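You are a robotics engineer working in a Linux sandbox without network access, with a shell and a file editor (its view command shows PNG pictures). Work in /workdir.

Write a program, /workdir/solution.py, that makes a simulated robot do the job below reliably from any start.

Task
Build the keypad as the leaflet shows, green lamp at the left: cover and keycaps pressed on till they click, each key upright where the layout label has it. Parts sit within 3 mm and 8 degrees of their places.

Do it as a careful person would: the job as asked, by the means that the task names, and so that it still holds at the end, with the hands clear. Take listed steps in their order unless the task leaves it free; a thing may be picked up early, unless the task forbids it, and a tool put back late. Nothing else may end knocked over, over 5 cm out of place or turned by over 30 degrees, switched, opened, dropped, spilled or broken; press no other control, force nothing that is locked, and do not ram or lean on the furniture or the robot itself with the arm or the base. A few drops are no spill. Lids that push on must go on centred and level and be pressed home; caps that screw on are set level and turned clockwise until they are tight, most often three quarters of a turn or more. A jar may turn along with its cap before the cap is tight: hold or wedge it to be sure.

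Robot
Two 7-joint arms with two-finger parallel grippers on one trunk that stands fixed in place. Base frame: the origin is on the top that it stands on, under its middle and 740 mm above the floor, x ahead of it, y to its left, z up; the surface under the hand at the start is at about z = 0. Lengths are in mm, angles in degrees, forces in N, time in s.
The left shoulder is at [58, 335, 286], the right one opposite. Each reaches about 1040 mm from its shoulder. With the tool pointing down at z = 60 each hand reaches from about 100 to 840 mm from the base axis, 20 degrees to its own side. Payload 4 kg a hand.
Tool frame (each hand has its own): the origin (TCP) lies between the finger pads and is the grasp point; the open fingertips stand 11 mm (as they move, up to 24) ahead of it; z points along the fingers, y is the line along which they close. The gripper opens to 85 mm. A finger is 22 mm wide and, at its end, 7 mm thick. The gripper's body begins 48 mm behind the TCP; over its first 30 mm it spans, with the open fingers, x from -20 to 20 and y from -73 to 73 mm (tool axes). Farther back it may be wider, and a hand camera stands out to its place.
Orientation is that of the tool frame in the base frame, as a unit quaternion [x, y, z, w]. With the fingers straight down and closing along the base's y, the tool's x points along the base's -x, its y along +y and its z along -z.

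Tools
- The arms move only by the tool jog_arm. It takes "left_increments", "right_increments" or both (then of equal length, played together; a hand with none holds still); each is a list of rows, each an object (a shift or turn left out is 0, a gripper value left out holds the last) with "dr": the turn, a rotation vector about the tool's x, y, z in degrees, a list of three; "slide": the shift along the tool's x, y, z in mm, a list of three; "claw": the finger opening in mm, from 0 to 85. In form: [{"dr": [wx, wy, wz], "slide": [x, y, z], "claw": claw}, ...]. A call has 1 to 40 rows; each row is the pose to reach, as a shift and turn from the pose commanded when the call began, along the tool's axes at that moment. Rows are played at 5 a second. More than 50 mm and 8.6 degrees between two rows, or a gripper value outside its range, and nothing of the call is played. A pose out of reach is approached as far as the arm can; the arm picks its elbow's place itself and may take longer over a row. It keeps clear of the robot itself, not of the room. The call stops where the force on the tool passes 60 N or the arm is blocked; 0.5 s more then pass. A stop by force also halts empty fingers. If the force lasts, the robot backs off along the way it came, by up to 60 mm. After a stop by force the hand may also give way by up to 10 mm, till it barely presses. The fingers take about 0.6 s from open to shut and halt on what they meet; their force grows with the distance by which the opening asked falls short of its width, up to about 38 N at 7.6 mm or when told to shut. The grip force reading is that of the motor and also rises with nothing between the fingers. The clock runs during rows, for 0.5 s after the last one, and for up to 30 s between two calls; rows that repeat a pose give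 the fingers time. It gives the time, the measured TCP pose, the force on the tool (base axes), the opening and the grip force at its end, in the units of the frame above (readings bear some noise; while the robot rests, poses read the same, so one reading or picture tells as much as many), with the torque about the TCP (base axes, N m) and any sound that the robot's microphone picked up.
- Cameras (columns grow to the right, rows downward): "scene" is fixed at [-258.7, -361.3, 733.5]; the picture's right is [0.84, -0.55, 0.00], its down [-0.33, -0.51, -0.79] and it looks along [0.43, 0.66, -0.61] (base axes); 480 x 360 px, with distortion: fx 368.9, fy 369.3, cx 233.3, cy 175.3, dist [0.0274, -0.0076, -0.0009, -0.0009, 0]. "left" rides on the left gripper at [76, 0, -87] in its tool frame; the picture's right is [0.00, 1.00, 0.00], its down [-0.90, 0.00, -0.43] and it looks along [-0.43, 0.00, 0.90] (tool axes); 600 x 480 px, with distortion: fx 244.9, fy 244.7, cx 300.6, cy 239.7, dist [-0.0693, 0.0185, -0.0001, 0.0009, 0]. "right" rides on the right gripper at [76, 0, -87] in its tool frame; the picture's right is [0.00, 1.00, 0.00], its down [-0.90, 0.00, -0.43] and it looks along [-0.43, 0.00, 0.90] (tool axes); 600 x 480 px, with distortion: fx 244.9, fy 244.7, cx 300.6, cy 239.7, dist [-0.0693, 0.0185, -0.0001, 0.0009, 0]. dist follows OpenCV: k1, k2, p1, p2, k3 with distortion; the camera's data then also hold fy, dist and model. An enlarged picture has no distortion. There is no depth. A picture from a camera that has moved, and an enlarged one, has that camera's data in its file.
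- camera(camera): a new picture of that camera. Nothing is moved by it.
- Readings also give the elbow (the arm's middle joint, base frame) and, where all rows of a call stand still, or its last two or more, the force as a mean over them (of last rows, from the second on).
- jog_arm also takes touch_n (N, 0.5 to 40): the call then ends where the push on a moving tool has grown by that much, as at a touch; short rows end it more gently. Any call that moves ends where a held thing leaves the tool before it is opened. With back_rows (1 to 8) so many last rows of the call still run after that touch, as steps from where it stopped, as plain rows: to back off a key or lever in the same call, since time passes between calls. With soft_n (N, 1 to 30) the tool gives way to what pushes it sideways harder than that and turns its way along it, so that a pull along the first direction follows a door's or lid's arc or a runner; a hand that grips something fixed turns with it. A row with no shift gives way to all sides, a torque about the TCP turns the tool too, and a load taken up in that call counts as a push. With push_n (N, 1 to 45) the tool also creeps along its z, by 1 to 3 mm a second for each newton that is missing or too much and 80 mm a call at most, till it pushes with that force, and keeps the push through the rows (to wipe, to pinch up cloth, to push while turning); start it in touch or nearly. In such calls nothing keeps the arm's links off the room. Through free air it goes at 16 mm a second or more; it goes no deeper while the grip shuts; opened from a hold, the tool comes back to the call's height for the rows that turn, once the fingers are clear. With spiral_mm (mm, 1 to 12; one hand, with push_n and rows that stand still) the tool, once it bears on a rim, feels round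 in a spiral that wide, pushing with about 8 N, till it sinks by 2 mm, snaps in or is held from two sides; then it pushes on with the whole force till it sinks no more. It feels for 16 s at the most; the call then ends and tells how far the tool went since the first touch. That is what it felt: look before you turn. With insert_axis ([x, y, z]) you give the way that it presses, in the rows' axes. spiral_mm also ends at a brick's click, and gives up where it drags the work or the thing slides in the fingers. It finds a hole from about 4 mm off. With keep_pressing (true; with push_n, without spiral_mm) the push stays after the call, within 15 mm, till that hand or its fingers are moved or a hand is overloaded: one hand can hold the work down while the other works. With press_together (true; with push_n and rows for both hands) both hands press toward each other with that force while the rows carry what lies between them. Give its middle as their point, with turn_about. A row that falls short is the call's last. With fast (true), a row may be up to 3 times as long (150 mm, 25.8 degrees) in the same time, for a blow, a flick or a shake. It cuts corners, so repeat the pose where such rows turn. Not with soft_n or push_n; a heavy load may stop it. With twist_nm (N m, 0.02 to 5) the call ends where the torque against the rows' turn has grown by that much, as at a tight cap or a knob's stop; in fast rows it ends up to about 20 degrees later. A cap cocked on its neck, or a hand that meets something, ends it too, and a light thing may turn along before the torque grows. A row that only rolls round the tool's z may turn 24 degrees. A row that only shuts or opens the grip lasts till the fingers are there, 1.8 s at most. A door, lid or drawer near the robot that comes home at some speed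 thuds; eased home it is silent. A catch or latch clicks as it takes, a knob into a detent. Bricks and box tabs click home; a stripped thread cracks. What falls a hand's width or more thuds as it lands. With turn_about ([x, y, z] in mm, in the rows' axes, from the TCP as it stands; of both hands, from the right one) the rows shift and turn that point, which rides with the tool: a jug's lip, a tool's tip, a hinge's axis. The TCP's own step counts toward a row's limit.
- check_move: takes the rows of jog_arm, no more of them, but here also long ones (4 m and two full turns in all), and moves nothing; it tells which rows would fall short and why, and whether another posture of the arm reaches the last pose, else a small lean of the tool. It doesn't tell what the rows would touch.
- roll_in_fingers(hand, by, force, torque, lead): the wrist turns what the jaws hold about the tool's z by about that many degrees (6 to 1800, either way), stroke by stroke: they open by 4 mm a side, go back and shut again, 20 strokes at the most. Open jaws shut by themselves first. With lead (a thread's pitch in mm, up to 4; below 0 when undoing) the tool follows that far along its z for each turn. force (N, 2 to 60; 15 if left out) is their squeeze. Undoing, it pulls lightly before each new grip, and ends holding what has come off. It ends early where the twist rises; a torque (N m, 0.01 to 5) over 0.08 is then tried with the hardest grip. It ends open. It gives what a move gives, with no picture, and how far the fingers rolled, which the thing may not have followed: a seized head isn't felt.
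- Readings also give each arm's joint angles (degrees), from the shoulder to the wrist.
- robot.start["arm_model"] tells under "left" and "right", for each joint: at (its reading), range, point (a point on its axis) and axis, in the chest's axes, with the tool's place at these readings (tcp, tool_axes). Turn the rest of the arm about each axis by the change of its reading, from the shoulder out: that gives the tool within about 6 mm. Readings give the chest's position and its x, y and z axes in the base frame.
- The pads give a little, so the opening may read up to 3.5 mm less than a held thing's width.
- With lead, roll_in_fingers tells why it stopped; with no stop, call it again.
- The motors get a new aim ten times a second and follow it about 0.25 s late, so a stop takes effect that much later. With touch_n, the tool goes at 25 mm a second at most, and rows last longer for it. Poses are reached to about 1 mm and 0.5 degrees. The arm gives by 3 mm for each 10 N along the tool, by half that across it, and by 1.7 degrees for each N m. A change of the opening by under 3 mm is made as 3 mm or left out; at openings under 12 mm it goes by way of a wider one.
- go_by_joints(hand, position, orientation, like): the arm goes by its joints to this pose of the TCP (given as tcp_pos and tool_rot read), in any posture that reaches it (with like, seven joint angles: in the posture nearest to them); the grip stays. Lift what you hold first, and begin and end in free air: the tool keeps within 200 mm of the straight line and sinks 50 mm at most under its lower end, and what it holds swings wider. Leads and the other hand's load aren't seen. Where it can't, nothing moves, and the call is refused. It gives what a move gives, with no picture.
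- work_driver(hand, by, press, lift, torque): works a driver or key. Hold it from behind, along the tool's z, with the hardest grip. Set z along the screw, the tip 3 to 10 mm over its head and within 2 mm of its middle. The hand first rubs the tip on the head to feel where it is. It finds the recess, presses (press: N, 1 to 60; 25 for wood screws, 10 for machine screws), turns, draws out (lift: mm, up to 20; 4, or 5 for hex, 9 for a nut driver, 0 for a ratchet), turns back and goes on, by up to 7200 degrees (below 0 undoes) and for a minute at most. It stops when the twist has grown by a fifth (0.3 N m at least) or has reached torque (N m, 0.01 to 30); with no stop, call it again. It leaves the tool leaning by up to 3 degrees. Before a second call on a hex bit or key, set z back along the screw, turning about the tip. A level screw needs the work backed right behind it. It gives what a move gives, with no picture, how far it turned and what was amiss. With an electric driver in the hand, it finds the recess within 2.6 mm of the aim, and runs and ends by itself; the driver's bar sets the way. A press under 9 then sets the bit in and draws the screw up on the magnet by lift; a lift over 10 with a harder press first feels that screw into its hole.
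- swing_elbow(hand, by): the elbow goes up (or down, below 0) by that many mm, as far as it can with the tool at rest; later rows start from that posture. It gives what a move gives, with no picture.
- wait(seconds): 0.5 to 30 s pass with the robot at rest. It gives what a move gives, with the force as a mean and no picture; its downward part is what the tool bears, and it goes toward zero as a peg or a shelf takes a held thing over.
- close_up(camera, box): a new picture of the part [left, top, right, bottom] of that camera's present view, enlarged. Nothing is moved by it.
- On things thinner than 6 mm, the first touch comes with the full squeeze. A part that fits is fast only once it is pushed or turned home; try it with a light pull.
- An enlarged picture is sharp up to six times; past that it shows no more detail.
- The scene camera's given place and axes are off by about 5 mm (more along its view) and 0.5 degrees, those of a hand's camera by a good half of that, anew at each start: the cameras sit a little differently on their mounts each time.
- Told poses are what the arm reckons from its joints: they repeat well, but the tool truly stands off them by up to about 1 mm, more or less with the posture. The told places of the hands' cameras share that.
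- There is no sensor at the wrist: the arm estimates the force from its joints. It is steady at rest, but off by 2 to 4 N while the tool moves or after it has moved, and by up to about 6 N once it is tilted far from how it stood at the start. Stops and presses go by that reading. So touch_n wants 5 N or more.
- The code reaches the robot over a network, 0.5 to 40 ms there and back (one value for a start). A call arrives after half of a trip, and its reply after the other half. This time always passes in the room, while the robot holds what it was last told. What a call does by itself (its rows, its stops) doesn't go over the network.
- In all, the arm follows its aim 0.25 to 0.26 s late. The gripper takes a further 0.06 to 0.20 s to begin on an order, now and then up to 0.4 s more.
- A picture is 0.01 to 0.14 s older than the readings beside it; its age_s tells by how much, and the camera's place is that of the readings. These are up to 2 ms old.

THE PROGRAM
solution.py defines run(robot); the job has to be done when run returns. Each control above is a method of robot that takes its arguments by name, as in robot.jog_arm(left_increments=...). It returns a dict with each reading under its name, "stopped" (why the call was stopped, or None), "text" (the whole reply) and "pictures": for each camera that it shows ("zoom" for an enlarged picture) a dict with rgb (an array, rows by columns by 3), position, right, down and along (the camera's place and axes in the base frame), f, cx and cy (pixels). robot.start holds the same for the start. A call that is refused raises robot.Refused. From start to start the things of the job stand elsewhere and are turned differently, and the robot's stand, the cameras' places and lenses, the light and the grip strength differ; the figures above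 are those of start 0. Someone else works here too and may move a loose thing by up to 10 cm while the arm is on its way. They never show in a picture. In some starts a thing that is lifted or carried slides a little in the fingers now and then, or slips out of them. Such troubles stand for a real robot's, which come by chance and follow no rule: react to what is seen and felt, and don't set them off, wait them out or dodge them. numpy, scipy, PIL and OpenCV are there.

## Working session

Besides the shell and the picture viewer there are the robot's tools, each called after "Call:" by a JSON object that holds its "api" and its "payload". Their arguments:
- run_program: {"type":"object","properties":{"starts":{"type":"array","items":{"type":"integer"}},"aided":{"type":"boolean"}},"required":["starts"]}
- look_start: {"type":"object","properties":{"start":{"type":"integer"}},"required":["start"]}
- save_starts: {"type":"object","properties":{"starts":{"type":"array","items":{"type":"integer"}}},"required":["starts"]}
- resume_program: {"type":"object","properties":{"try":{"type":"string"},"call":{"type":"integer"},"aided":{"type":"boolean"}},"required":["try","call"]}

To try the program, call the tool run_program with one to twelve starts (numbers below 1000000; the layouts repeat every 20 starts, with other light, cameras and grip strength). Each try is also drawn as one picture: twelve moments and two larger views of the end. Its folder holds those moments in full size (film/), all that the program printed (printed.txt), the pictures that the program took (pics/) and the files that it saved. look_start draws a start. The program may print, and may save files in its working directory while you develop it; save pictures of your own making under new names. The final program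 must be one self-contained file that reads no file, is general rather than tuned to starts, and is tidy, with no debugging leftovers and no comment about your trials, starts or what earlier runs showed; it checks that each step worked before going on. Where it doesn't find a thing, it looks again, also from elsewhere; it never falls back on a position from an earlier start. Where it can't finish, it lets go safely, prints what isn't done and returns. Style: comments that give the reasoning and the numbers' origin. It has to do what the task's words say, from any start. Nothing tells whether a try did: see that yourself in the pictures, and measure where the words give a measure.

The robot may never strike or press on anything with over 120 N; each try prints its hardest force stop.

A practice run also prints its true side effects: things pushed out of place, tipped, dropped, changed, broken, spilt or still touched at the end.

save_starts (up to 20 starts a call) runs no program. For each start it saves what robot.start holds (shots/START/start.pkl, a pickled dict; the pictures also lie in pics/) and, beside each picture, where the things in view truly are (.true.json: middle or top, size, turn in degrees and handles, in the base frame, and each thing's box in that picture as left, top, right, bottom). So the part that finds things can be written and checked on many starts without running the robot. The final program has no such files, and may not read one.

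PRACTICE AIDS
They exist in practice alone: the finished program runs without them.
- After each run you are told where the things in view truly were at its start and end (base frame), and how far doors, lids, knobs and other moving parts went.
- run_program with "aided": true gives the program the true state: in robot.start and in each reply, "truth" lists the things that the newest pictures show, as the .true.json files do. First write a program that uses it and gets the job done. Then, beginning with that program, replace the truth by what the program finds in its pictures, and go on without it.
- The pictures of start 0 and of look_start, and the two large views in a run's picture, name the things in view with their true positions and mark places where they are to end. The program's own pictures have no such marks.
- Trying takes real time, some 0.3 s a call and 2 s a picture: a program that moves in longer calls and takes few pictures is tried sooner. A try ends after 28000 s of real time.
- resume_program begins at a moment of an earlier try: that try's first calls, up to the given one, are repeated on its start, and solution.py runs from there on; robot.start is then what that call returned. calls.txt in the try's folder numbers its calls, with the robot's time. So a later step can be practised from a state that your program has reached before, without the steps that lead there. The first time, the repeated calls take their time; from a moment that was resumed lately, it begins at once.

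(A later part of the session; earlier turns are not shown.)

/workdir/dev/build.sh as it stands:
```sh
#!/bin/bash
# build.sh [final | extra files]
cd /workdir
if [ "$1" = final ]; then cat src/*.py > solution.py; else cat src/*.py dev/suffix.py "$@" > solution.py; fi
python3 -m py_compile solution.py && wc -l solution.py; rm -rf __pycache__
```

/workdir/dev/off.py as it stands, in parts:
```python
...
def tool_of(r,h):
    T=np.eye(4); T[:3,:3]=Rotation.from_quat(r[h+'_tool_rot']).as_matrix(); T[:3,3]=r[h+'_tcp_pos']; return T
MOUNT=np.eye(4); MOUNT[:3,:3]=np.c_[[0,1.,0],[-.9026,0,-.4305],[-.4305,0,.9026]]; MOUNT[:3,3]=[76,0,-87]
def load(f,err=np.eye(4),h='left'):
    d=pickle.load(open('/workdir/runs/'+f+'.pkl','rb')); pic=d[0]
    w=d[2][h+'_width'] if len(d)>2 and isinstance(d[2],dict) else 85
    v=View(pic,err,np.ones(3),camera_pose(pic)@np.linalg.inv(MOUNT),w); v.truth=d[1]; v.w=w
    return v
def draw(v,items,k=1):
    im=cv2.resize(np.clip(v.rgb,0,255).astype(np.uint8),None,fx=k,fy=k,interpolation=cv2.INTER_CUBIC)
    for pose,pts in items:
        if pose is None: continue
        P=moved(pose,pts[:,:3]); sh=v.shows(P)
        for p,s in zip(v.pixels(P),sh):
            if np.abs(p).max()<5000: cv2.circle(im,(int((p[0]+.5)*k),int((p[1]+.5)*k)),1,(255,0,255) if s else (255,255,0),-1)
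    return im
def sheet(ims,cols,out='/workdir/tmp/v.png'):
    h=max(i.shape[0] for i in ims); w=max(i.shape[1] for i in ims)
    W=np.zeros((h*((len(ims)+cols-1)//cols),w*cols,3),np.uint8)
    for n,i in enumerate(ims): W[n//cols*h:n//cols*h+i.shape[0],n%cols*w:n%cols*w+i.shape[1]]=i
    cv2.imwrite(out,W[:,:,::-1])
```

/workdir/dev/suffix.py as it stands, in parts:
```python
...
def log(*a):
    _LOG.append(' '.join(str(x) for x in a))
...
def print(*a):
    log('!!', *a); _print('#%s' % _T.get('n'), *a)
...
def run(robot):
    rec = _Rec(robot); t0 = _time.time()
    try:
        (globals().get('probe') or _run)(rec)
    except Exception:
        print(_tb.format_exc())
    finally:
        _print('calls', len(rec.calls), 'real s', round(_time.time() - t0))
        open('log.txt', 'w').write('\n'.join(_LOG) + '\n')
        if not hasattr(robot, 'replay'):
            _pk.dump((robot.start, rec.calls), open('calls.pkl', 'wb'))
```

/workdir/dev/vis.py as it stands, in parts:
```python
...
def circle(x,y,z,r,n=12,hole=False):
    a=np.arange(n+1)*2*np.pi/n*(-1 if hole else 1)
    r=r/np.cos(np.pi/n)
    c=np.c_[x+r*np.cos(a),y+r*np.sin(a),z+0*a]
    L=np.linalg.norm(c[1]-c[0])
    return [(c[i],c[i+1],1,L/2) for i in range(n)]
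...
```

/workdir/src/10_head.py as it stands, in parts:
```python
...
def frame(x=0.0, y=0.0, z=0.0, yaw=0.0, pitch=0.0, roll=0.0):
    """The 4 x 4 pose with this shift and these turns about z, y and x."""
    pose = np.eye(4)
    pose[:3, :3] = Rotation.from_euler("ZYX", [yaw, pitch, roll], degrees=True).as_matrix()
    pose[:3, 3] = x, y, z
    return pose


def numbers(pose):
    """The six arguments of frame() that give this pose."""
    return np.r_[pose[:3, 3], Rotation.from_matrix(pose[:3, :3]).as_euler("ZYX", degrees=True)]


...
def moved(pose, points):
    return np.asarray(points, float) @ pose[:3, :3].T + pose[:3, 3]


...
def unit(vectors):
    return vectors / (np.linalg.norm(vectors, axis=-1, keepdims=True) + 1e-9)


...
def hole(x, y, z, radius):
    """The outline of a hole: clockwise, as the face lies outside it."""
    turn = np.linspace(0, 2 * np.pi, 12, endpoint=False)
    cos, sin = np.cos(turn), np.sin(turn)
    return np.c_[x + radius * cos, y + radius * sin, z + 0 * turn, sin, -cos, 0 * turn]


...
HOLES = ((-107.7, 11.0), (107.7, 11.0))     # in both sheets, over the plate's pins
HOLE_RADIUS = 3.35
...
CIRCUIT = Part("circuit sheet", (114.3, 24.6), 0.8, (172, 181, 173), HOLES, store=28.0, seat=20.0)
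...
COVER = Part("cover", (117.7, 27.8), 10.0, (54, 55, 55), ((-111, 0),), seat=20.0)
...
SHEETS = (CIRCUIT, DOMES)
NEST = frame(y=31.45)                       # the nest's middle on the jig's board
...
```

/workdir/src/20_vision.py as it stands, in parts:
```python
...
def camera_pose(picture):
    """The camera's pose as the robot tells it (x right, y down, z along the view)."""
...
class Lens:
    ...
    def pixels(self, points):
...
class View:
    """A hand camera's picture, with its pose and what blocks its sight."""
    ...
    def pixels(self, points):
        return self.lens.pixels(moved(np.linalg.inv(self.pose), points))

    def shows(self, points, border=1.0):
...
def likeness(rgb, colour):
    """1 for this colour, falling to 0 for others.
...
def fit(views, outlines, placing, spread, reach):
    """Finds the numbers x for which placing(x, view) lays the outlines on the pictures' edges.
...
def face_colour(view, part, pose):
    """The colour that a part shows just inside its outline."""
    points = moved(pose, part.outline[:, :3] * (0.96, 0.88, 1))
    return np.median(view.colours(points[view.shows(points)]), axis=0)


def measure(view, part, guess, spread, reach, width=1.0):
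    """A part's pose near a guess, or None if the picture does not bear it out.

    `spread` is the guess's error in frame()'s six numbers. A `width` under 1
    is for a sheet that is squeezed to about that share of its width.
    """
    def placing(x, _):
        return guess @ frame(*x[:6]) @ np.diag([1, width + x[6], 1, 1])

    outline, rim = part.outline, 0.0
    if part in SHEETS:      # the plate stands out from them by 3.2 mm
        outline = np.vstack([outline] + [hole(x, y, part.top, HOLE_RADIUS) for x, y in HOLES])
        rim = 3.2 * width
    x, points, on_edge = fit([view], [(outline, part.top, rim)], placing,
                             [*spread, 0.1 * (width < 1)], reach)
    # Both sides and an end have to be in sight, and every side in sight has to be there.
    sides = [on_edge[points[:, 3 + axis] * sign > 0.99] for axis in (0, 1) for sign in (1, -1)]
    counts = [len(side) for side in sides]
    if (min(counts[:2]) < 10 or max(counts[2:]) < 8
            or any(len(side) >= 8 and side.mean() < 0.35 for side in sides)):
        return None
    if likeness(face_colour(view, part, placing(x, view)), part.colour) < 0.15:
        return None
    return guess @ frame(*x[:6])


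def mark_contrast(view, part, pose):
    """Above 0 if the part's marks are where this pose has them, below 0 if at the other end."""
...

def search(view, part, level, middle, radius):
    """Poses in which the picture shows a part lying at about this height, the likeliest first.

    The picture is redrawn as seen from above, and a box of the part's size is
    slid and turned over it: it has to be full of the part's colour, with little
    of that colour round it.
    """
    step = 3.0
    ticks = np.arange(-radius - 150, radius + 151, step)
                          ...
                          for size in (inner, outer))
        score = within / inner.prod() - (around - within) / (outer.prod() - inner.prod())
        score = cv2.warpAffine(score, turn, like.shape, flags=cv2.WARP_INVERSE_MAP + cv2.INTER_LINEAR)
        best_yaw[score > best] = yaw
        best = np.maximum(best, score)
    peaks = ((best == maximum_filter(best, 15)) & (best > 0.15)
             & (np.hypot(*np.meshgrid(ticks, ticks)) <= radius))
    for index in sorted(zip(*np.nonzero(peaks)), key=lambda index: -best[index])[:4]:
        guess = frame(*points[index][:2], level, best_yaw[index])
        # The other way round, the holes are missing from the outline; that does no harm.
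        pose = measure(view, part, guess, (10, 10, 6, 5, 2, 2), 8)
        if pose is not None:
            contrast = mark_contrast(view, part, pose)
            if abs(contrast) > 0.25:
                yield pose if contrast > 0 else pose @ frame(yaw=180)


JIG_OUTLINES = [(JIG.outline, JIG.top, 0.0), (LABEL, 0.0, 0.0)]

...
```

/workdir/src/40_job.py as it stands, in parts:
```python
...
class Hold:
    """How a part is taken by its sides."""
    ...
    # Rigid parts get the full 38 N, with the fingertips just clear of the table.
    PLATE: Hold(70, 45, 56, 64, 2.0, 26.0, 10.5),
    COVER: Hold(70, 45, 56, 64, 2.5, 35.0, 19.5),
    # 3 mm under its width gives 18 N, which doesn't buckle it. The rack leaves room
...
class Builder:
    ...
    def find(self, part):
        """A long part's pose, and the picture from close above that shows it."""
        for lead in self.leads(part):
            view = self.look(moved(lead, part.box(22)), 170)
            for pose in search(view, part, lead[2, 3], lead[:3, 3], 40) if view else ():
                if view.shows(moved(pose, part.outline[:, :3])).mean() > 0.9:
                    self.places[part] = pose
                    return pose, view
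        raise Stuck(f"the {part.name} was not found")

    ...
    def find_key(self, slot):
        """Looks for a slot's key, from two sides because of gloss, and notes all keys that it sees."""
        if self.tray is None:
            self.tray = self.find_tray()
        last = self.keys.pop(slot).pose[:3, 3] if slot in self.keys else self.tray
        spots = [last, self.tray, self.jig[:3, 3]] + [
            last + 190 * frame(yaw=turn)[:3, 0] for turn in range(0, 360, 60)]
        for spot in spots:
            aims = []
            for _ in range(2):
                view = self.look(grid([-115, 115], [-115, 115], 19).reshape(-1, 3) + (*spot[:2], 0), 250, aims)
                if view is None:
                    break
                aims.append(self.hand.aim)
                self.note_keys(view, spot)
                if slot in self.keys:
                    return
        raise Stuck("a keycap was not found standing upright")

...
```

```bash
cd /workdir; cat src/40_job.py | tail -n +421
```

```text
            self.find_key(slot)
        hand, grip = self.plan(KEY, grips_on(KEY), self.keys[slot].pose, self.jig @ self.keypad @ stem_of(slot))
        if hand is not self.hand:
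            self.take(hand)
            return False
        self.failed.append(grip)
        hold, seen = HOLDS[KEY], self.keys[slot]
        hand.travel(raised(hand.aim_for(seen.pose @ grip), 20), claw=hold.wide)
        view = hand.picture(moved(seen.pose, KEY.box(14)))
        pose = self.read_key(view, slot, seen.pose, 8, 20)
        if pose is None:
            self.find_key(slot)
            raise Setback("the keycap is no longer where it was")
        grip = self.seize(KEY, grip, pose)

        seat = hand.jig @ self.keypad @ stem_of(slot)
        hover = frame(z=hold.hover - KEY.seat)
        seen.pose = seat
        hand.travel(hand.aim_for(seat @ hover @ grip))
        self.check_grip(KEY)
        view = hand.picture(moved(seat @ hover, KEY.box(14)))
        pose = self.read_key(view, slot, view.tool @ np.linalg.inv(grip), 6, 12)
        if pose is None:
            raise Setback("the keycap is not seen in the fingers")
        grip = between(pose, view.tool)
        aim = hand.aim_for(seat @ hover @ grip)
        hand.settle(raised(aim, -2))
        hand.feel_down(hand.aim[2] - aim[2] + hold.hover - hold.low)
        self.let_go(KEY)
        hand.lift(18, step=6)

        view = hand.picture(moved(seat, KEY.box(14)))
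        pose = self.read_key(view, slot, seat @ frame(z=1), 6, 12)
        if pose is None or np.linalg.norm(between(seat, pose)[:2, 3]) > 2.5:
            raise Setback("the keycap did not settle on its stem")
        _, _, _, turn, pitch = aim_for(grip, 0)
        if not self.press(seat @ frame(z=KEY.top + 1), fingertip_on(90 * round(turn / 90), pitch)):
            raise Stuck("a keycap did not click")
        self.mounted.add(slot)
        del self.keys[slot]
        return True

    def check_keys(self):
        """The slots whose key is not seen upright in its place."""
        wrong, aims = list(range(len(SLOTS))), []
        while wrong and len(aims) < 3:
            view = self.look(moved(self.jig @ self.keypad @ frame(z=KEY.seat), COVER.box(10)), 150, aims)
            aims.append(self.hand.aim)
            keypad = sight_jig(view, self.hand.jig) @ self.keypad
            wrong = [slot for slot in wrong
                     if self.read_key(view, slot, keypad @ stem_of(slot), 3, 6) is None]
        return wrong

    def steps(self):
        """The leaflet's steps: a name and a function for persist() each."""
        yield "calibrating on the jig", lambda: self.calibrate() is None
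        for part in (PLATE, CIRCUIT, DOMES, COVER):
            yield f"laying the {part.name}", lambda part=part: self.lay(part)
        yield "pressing the cover on", self.close_cover
        for slot, (row, column) in enumerate(SLOTS):
            yield f"key {column + 1} of the {('far', 'near')[row]} row", lambda slot=slot: self.mount(slot)


def run(robot):
    builder = Builder(robot)
    steps = list(builder.steps())
    try:
        for hand in builder.hands:
            hand.lift(max(330 - hand.aim[2], 1), step=45)
        builder.hands[1].park()
        builder.find_jig()
        while steps:
            builder.persist(*steps[0])
            steps.pop(0)
        wrong = builder.check_keys()
        print(f"Not seen in their places: keys {wrong}" if wrong else "The keypad is built.")
    except (Stuck, Setback) as reason:
        print(f"Stopped: {reason}. Not done: " + ", ".join(name for name, _ in steps))
    try:
        builder.recover()
        builder.hand.park()
    except Setback as reason:
        print(f"The hand is not parked: {reason}")
```

```bash
cd /workdir; cat >> dev/off.py <<'EOF'

def calls(run):
    run=sorted(glob.glob('/workdir/runs/%s*'%run))[0]
    st,cs=pickle.load(open(run+'/calls.pkl','rb'))
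    return st,cs
def cal_of(run):
    run=sorted(glob.glob('/workdir/runs/%s*'%run))[0]
    import re
    out=[]
    for l in open(run+'/log.txt'):
        if l.startswith('  calibrate'):
            a=[[float(x) for x in g.split()] for g in re.findall(r'\[([^\]]*)\]',l)]
            out.append((frame(*a[0]),frame(*a[1])@np.linalg.inv(NEST)))
    return out
def view_of(cs,n,err=np.eye(4),gain=np.ones(3)):
    name,kw,r=cs[n-1]; h=kw['camera']
    pic=dict(list(r['pictures'].values())[0]); pic['rgb']=cv2.imdecode(pic['rgb'],1)
    m=n-1
    while 'left_tcp_pos' not in cs[m][2]: m-=1
    v=View(pic,err,gain,tool_of(cs[m][2],h),cs[m][2][h+'_width']); v.truth=r.get('truth'); return v
EOF
cat > tmp/b1.py <<'EOF'
import sys; sys.path.insert(0,'/workdir/dev')
from off import *
st,cs=calls('026'); err,jig=cal_of('026')[0]
ims=[]
for n,g in ((83,frame(383.21,338.56,0,91.3)),(92,frame(359.86,400.45,-1.2,91.15,0,-.63)),(97,frame(359.86,400.45,-1.2,91.15,0,-.63)),(102,frame(359.86,400.45,-1.2,91.15,0,-.63)),(90,frame(359.86,400.45,-1.2,91.15,0,-.63)),(54,frame(276,338,20,90))):
    v=view_of(cs,n,err); ims.append(draw(v,[(g,(COVER if n!=54 else CIRCUIT).outline)]))
sheet(ims,3)
EOF
python3 tmp/b1.py
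```

```text
Traceback (most recent call last):
  File "/workdir/tmp/b1.py", line 3, in <module>
    st,cs=calls('026'); err,jig=cal_of('026')[0]
          ~~~~~^^^^^^^
  File "/workdir/dev/off.py", line 32, in calls
    st,cs=pickle.load(open(run+'/calls.pkl','rb'))
                      ~~~~^^^^^^^^^^^^^^^^^^^^^^^
FileNotFoundError: [Errno 2] No such file or directory: '/workdir/runs/026_start0/calls.pkl'
```

View /workdir/tmp/v.png

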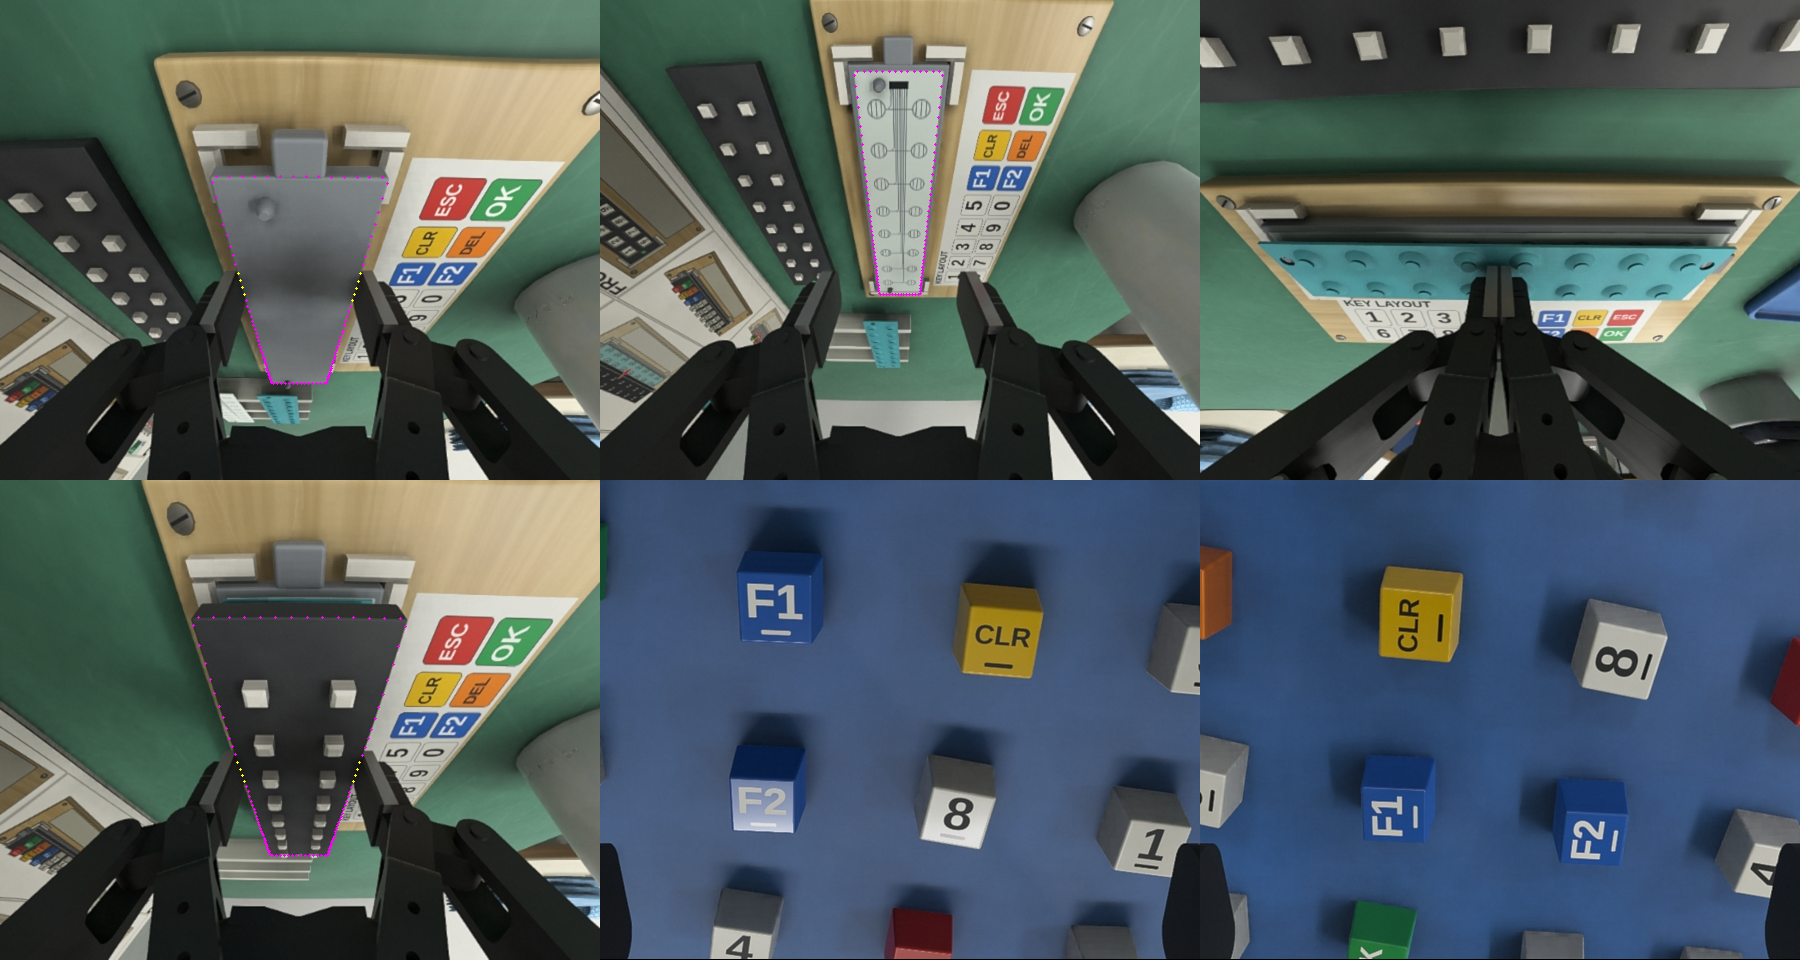

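```bash
cd /workdir; ls runs/026_start0 runs/026_start0/pics | head -120; cat runs/026_start0/pics/$(ls runs/026_start0/pics | grep json | tail -1); du -sh runs; df -h /workdir | tail -1
```

```text
runs/026_start0:
calls.txt
film
film.png
log.txt
pics
printed.txt
solution.py

runs/026_start0/pics:
000_left.json
000_left.png
000_right.json
000_right.png
000_scene.json
000_scene.png
001_left.json
001_left.png
002_right.json
002_right.png
009_left.json
009_left.png
011_zoom.json
011_zoom.png
014_zoom.json
014_zoom.png
017_zoom.json
017_zoom.png
019_zoom.json
019_zoom.png
022_zoom.json
022_zoom.png
024_zoom.json
024_zoom.png
031_zoom.json
031_zoom.png
036_zoom.json
036_zoom.png
048_zoom.json
048_zoom.png
050_zoom.json
050_zoom.png
053_zoom.json
053_zoom.png
059_zoom.json
059_zoom.png
068_zoom.json
068_zoom.png
070_left.json
070_left.png
072_zoom.json
072_zoom.png
075_zoom.json
075_zoom.png
077_zoom.json
077_zoom.png
083_zoom.json
083_zoom.png
097_zoom.json
097_zoom.png
100_zoom.json
100_zoom.png
102_zoom.json
102_zoom.png
106_zoom.json
106_zoom.png
108_left.json
108_left.png
110_zoom.json
110_zoom.png
113_zoom.json
113_zoom.png
116_zoom.json
116_zoom.png
118_zoom.json
118_zoom.png
122_zoom.json
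122_zoom.png
124_zoom.json
124_zoom.png
129_zoom.json
129_zoom.png
131_zoom.json
131_zoom.png
136_zoom.json
136_zoom.png
138_zoom.json
138_zoom.png
{"position": [355.4, 559.2, 77.3], "right": [0.9998, 0.0202, 0.0013], "down": [0.0092, -0.5138, 0.8578], "along": [0.018, -0.8577, -0.5139], "f": 320.4, "cx": 297.0, "cy": 336.5, "age_s": 0.026}427M	runs
/dev/vda        252G  1.9G   80G   3% /
```

```bash
cd /workdir; python3 - <<'EOF'
s=open('dev/suffix.py').read()
s=s.replace("        if not hasattr(robot, 'replay'):\n            _pk.dump","        if True:\n            _pk.dump")
open('dev/suffix.py','w').write(s)
EOF
cat >> dev/off.py <<'EOF'
def pic_view(run,name,err=np.eye(4),w=70.4):
    import json
    run=sorted(glob.glob('/workdir/runs/%s*'%run))[0]
    pic=json.load(open(run+'/pics/'+name+'.json')); pic['rgb']=cv2.imread(run+'/pics/'+name+'.png')[:,:,::-1]
    return View(pic,err,np.ones(3),camera_pose(pic)@np.linalg.inv(MOUNT),w)
EOF
cat > tmp/b1.py <<'EOF'
import sys; sys.path.insert(0,'/workdir/dev')
from off import *
err,jig=cal_of('026')[0]
ims=[]
G=frame(359.86,400.45,-1.2,91.15,0,-.63)
for n,g in (('102_zoom',frame(383.21,338.56,0,91.3)),('113_zoom',G),('118_zoom',G),('124_zoom',G),('110_zoom',G),('068_zoom',frame(276,338,20,90))):
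    v=pic_view('026',n,err); ims.append(draw(v,[(g,(COVER if n!='068_zoom' else CIRCUIT).outline)]))
sheet(ims,3)
EOF
python3 tmp/b1.py
```

```text
(no output)
```

View /workdir/tmp/v.png

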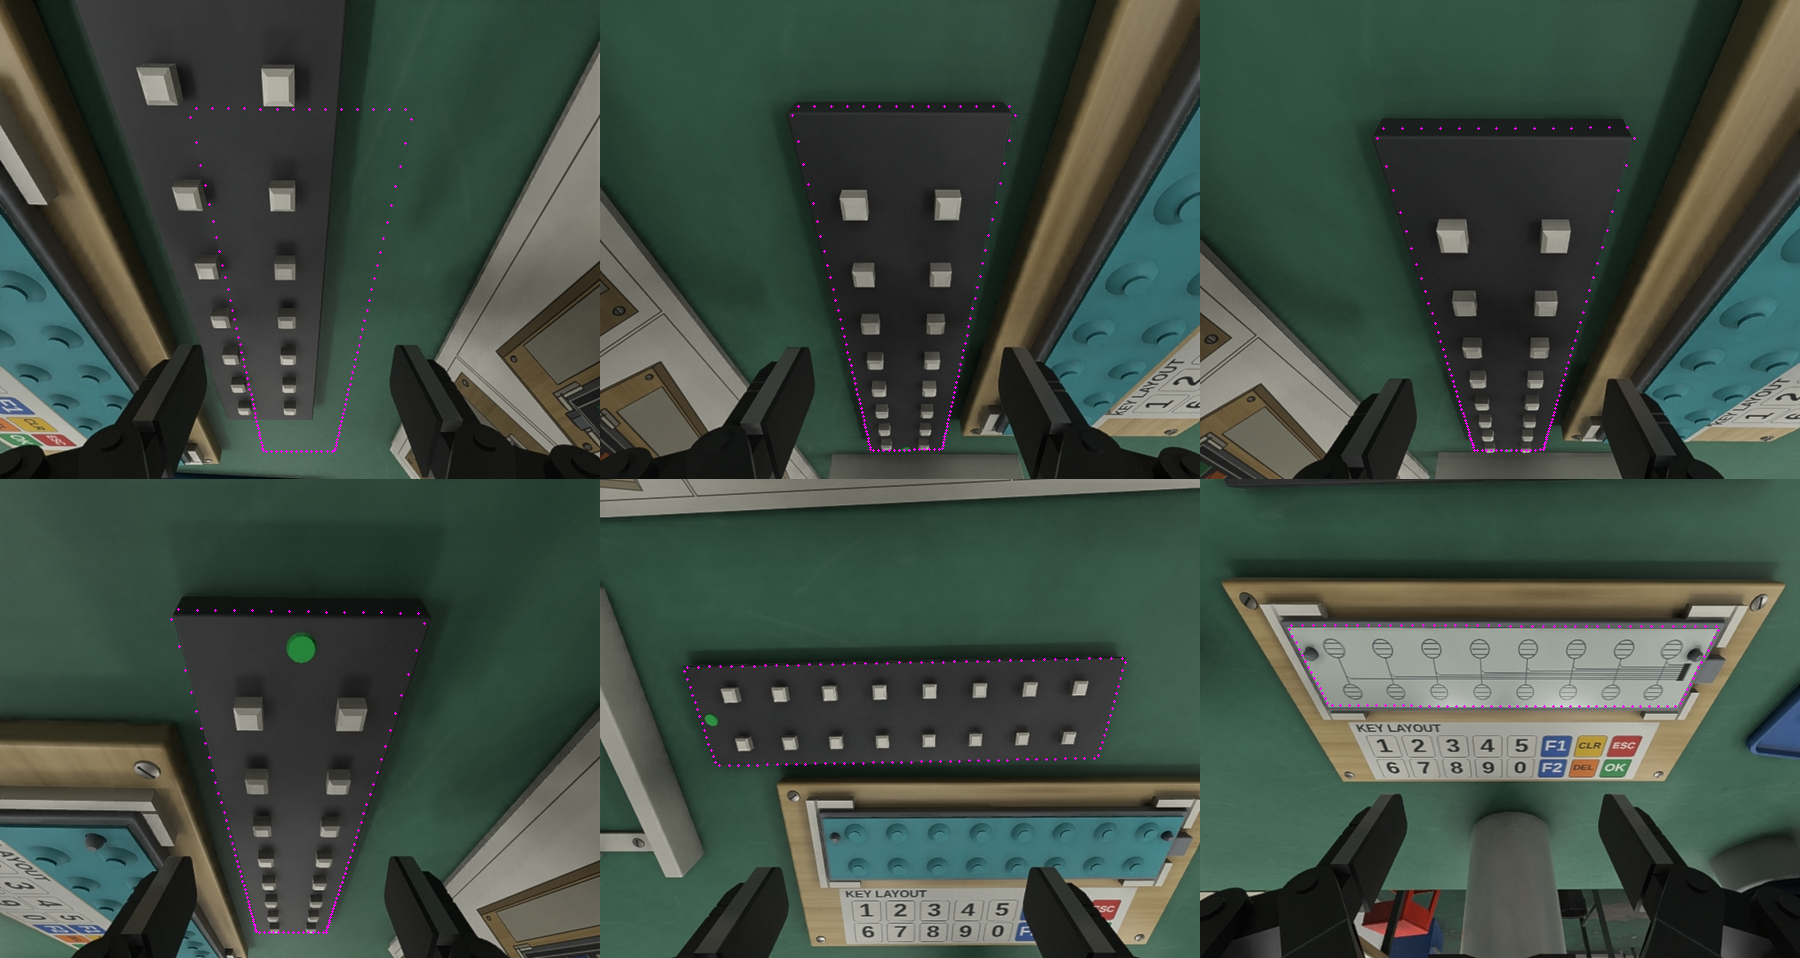

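```bash
cd /workdir; cat >> dev/off.py <<'EOF'
def why(view,part,guess,spread,reach,width=1.0):
    placing=lambda x,_: guess@frame(*x[:6])@np.diag([1,width+x[6],1,1])
    outline,rim=part.outline,0.
    if part in SHEETS:
        outline=np.vstack([outline]+[hole(x,y,part.top,HOLE_RADIUS) for x,y in HOLES]); rim=3.2*width
    x,points,on=fit([view],[(outline,part.top,rim)],placing,[*spread,0.1*(width<1)],reach)
    sides=[on[points[:,3+a]*s>.99] for a in (0,1) for s in (1,-1)]
    p=placing(x,view)
    print(x,[(len(s),int(s.sum())) for s in sides],face_colour(view,part,p),'like %.2f'%likeness(face_colour(view,part,p),part.colour),'marks %.2f'%mark_contrast(view,part,p))
    im=np.clip(view.rgb,0,255).astype(np.uint8).copy()
    for q,o in zip(view.pixels(moved(p,points[:,:3])),on): cv2.circle(im,(int(q[0]+.5),int(q[1]+.5)),1,(0,255,0) if o else (255,0,0),-1)
    return im
EOF
cat > tmp/b1.py <<'EOF'
import sys; sys.path.insert(0,'/workdir/dev')
from off import *
err,jig=cal_of('026')[0]
ims=[]
G=frame(359.86,400.45,-1.2,91.15,0,-.63)
for n,g in (('113_zoom',G),('118_zoom',G),('124_zoom',G),('110_zoom',G)):
    v=pic_view('026',n,err); ims.append(why(v,COVER,g,(4,4,2,2,1,1),5))
v=pic_view('026','068_zoom',err,85); ims.append(why(v,CIRCUIT,frame(276,338,20,-90),(10,10,6,5,2,2),8))
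ims.append(why(v,CIRCUIT,frame(276,338,20,90),(10,10,6,5,2,2),8))
print([numbers(p) for p in search(v,CIRCUIT,20,(276,338),40)])
sheet(ims,3)
EOF
python3 tmp/b1.py
```

```text
[ 1.32 -0.86  0.13 -0.04 -0.01  0.02  0.  ] [(40, 39), (40, 39), (14, 3), (14, 14)] [41.57 42.22 41.96] like 0.83 marks -0.97
[ 1.   -0.58  0.71  0.08  0.34  0.01  0.  ] [(40, 38), (40, 38), (14, 1), (14, 10)] [43.42 44.25 44.09] like 0.88 marks -0.94
[-1.26 -0.98 -0.38  0.33  0.01  0.03  0.  ] [(40, 28), (40, 37), (14, 11), (14, 9)] [68.   68.42 67.28] like 0.87 marks -0.86
[-0.   -0.02 -0.    0.   -0.   -0.09  0.  ] [(40, 40), (40, 37), (14, 9), (14, 14)] [50.85 52.   51.9 ] like 0.99 marks -0.95
[-0.4  -1.05  0.07 -0.12  0.21  0.53  0.  ] [(42, 37), (42, 38), (16, 8), (16, 10)] [156.72 164.05 155.05] like 0.97 marks 0.92
[ 0.45  1.06  0.04 -0.11 -0.19 -0.51  0.  ] [(42, 38), (42, 37), (16, 10), (16, 7)] [156.75 164.05 155.05] like 0.97 marks -0.92
[]
```

View /workdir/tmp/v.png

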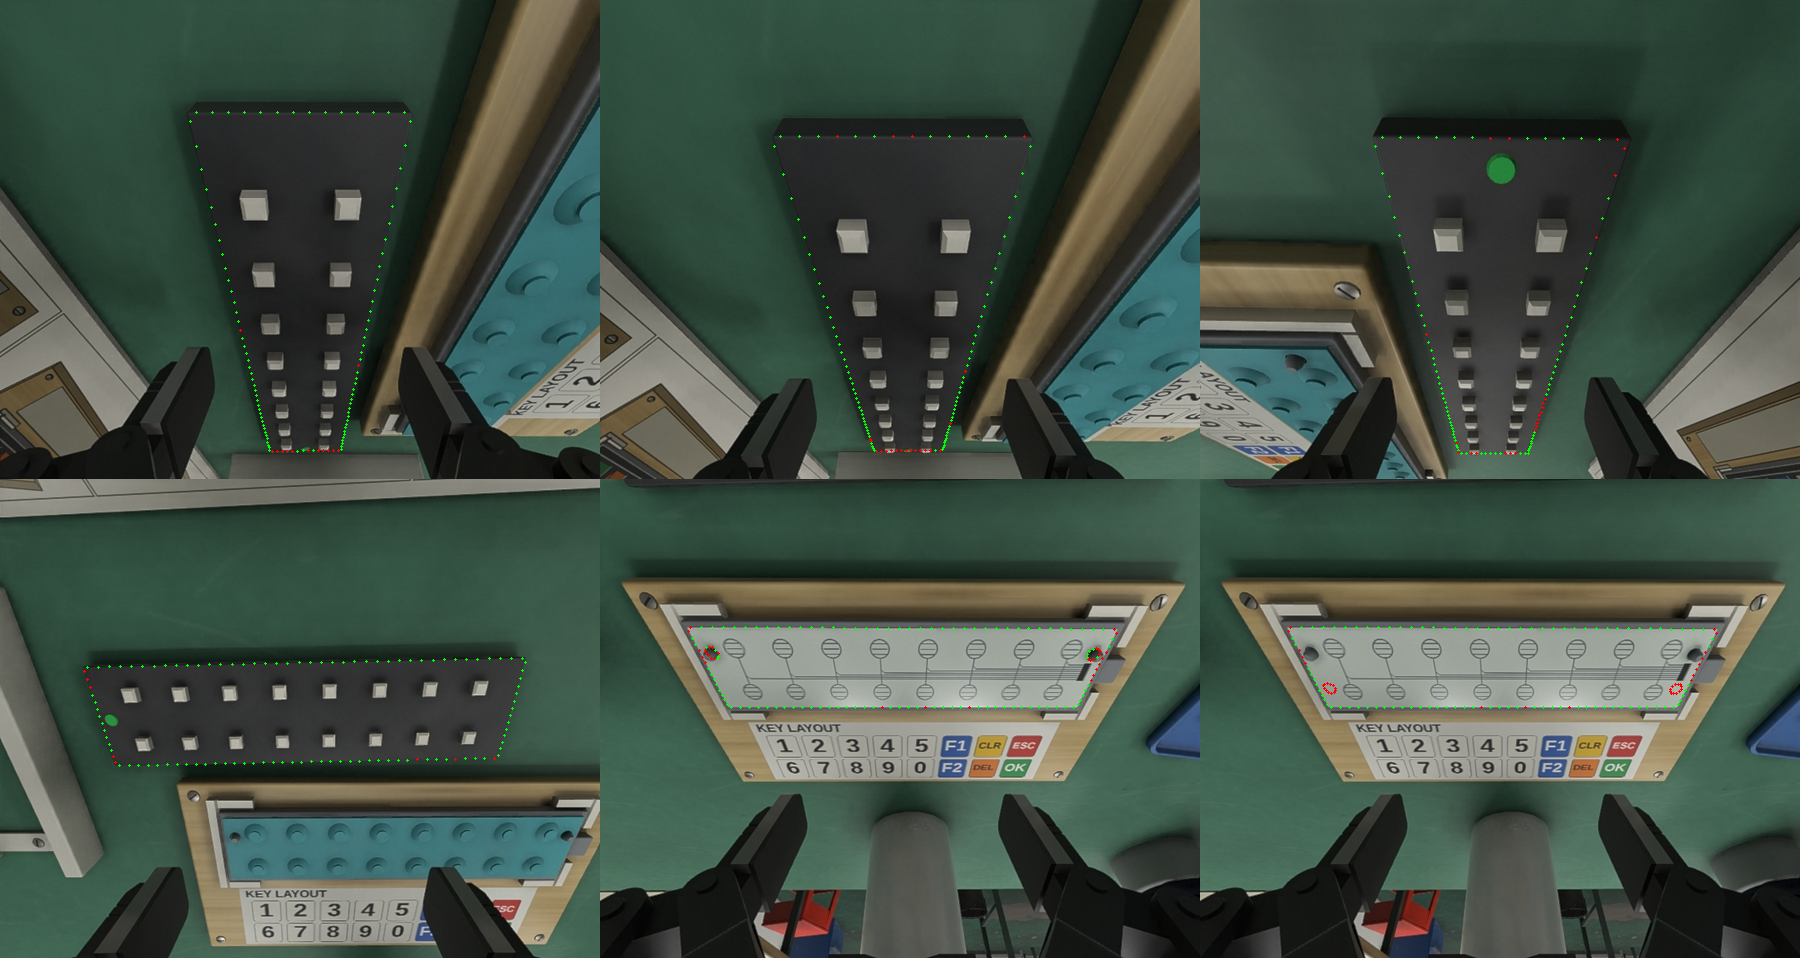

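```bash
cd /workdir; python3 - <<'EOF'
import re
s=open('src/20_vision.py').read()
old=s[s.index("    # Both sides and an end have to be in sight"):s.index("    if likeness(face_colour(view, part, placing(x, view))")]
new='''    # Both sides and an end have to be in sight, and every side in sight has to be
    # there. What is seen flatter than 1 in 3 is too crowded to tell.
    sight = unit(view.pose[:3, 3] - moved(placing(x, view), points[:, :3]))
    telling = (sight[:, 2] > 0.33) & (abs(points[:, :2]) > np.subtract(part.half, 0.01)).any(axis=1)
    sides = [on_edge[telling & (points[:, 3 + axis] * sign > 0.99)]
             for axis in (0, 1) for sign in (1, -1)]
    counts = [len(side) for side in sides]
    if (min(counts[:2]) < 10 or max(counts[2:]) < 8
            or any(len(side) >= 8 and side.mean() < 0.25 for side in sides)
            or on_edge[telling].mean() < 0.5):
        return None
'''
s=s.replace(old,new)
old=s[s.index("        guess = frame(*points[index][:2], level, best_yaw[index])"):s.index("JIG_OUTLINES =")]
new='''        pose = confirm(view, part, frame(*points[index][:2], level, best_yaw[index]))
        if pose is not None:
            yield pose


'''
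s=s.replace(old,new)
s=s.replace('''def search(view, part, level, middle, radius):''','''def confirm(view, part, guess):
    """A part's pose near a rough guess that may be the wrong way round, or None."""
    pose = measure(view, part, guess, (10, 10, 6, 5, 2, 2), 8)
    contrast = 0 if pose is None else mark_contrast(view, part, pose)
    if abs(contrast) < 0.25:
        return None
    return pose if contrast > 0 else pose @ frame(yaw=180)


def search(view, part, level, middle, radius):''')
open('src/20_vision.py','w').write(s)
s=open('src/40_job.py').read()
s=s.replace('''            for pose in search(view, part, lead[2, 3], lead[:3, 3], 40) if view else ():
                if view.shows(moved(pose, part.outline[:, :3])).mean() > 0.9:''','''            if view is None:
                continue
            for pose in itertools.chain([confirm(view, part, lead)],
                                        search(view, part, lead[2, 3], lead[:3, 3], 110)):
                if pose is not None and view.shows(moved(pose, part.outline[:, :3])).mean() > 0.9:''')
s=s.replace("PLATE: Hold(70, 45","PLATE: Hold(63, 45").replace("COVER: Hold(70, 45","COVER: Hold(63, 45")
open('src/40_job.py','w').write(s)
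EOF
dev/build.sh
```

```text
1382 solution.py
```

Call:
{"api": "run_program", "payload": {"starts": [0], "aided": true}}

```text
start 0: the program ran to its end; ended at 616 s after 417 calls; force stops 0; side effects: none; picture: runs/027_start0/film.png
truly, at the start (base frame, mm): keypad back plate middle [38.0, 636.0, 7.0], turned 105.0 degrees; keypad circuit sheet middle [382.0, 630.0, 28.0], turned -91.0 degrees; rubber dome sheet middle [300.0, 634.0, 31.0], turned -89.0 degrees; keypad cover middle [384.0, 339.0, 8.0], turned -89.0 degrees; keycap middle [263.0, -65.0, 12.0], turned -99.0 degrees; keycap middle [216.0, -59.0, 12.0], turned -93.0 degrees; keycap middle [314.0, -71.0, 12.0], turned -96.0 degrees; keycap middle [229.0, 44.0, 12.0], turned -101.0 degrees; keycap middle [361.0, -80.0, 12.0], turned -96.0 degrees; keycap middle [326.0, 26.0, 12.0], turned -93.0 degrees; keycap middle [319.0, -23.0, 12.0], turned -95.0 degrees; keycap middle [222.0, -6.0, 12.0], turned -99.0 degrees; keycap middle [285.0, 86.0, 12.0], turned -94.0 degrees; keycap middle [383.0, 71.0, 12.0], turned -95.0 degrees; keycap middle [272.0, -15.0, 12.0], turned -102.0 degrees; keycap middle [237.0, 92.0, 12.0], turned -98.0 degrees
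truly, at the end (base frame, mm): keypad back plate middle [275.0, 332.0, 19.0], turned -90.0 degrees; keypad circuit sheet middle [274.0, 338.0, 20.0], turned -90.0 degrees; rubber dome sheet middle [276.0, 338.0, 24.0], turned -90.0 degrees; keypad cover middle [275.0, 338.0, 28.0], turned -90.0 degrees; keycap middle [289.0, 432.0, 38.0], turned -92.0 degrees; keycap middle [289.0, 405.0, 38.0], turned -91.0 degrees; keycap middle [289.0, 378.0, 38.0], turned -91.0 degrees; keycap middle [289.0, 351.0, 38.0], turned -88.0 degrees; keycap middle [289.0, 324.0, 38.0], turned -92.0 degrees; keycap middle [288.0, 297.0, 38.0], turned -91.0 degrees; keycap middle [288.0, 270.0, 38.0], turned -90.0 degrees; keycap middle [288.0, 243.0, 38.0], turned -88.0 degrees; keycap middle [262.0, 432.0, 38.0], turned -91.0 degrees; keycap middle [262.0, 405.0, 38.0], turned -91.0 degrees; keycap middle [262.0, 378.0, 38.0], turned -91.0 degrees; keycap middle [262.0, 351.0, 38.0], turned -94.0 degrees
#360 key 7 of the near row: the keycap is not seen in the fingers; trying again
#372 key 7 of the near row: the keycap is no longer where it was; trying again
#415 The keypad is built.
calls 417 real s 943
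```

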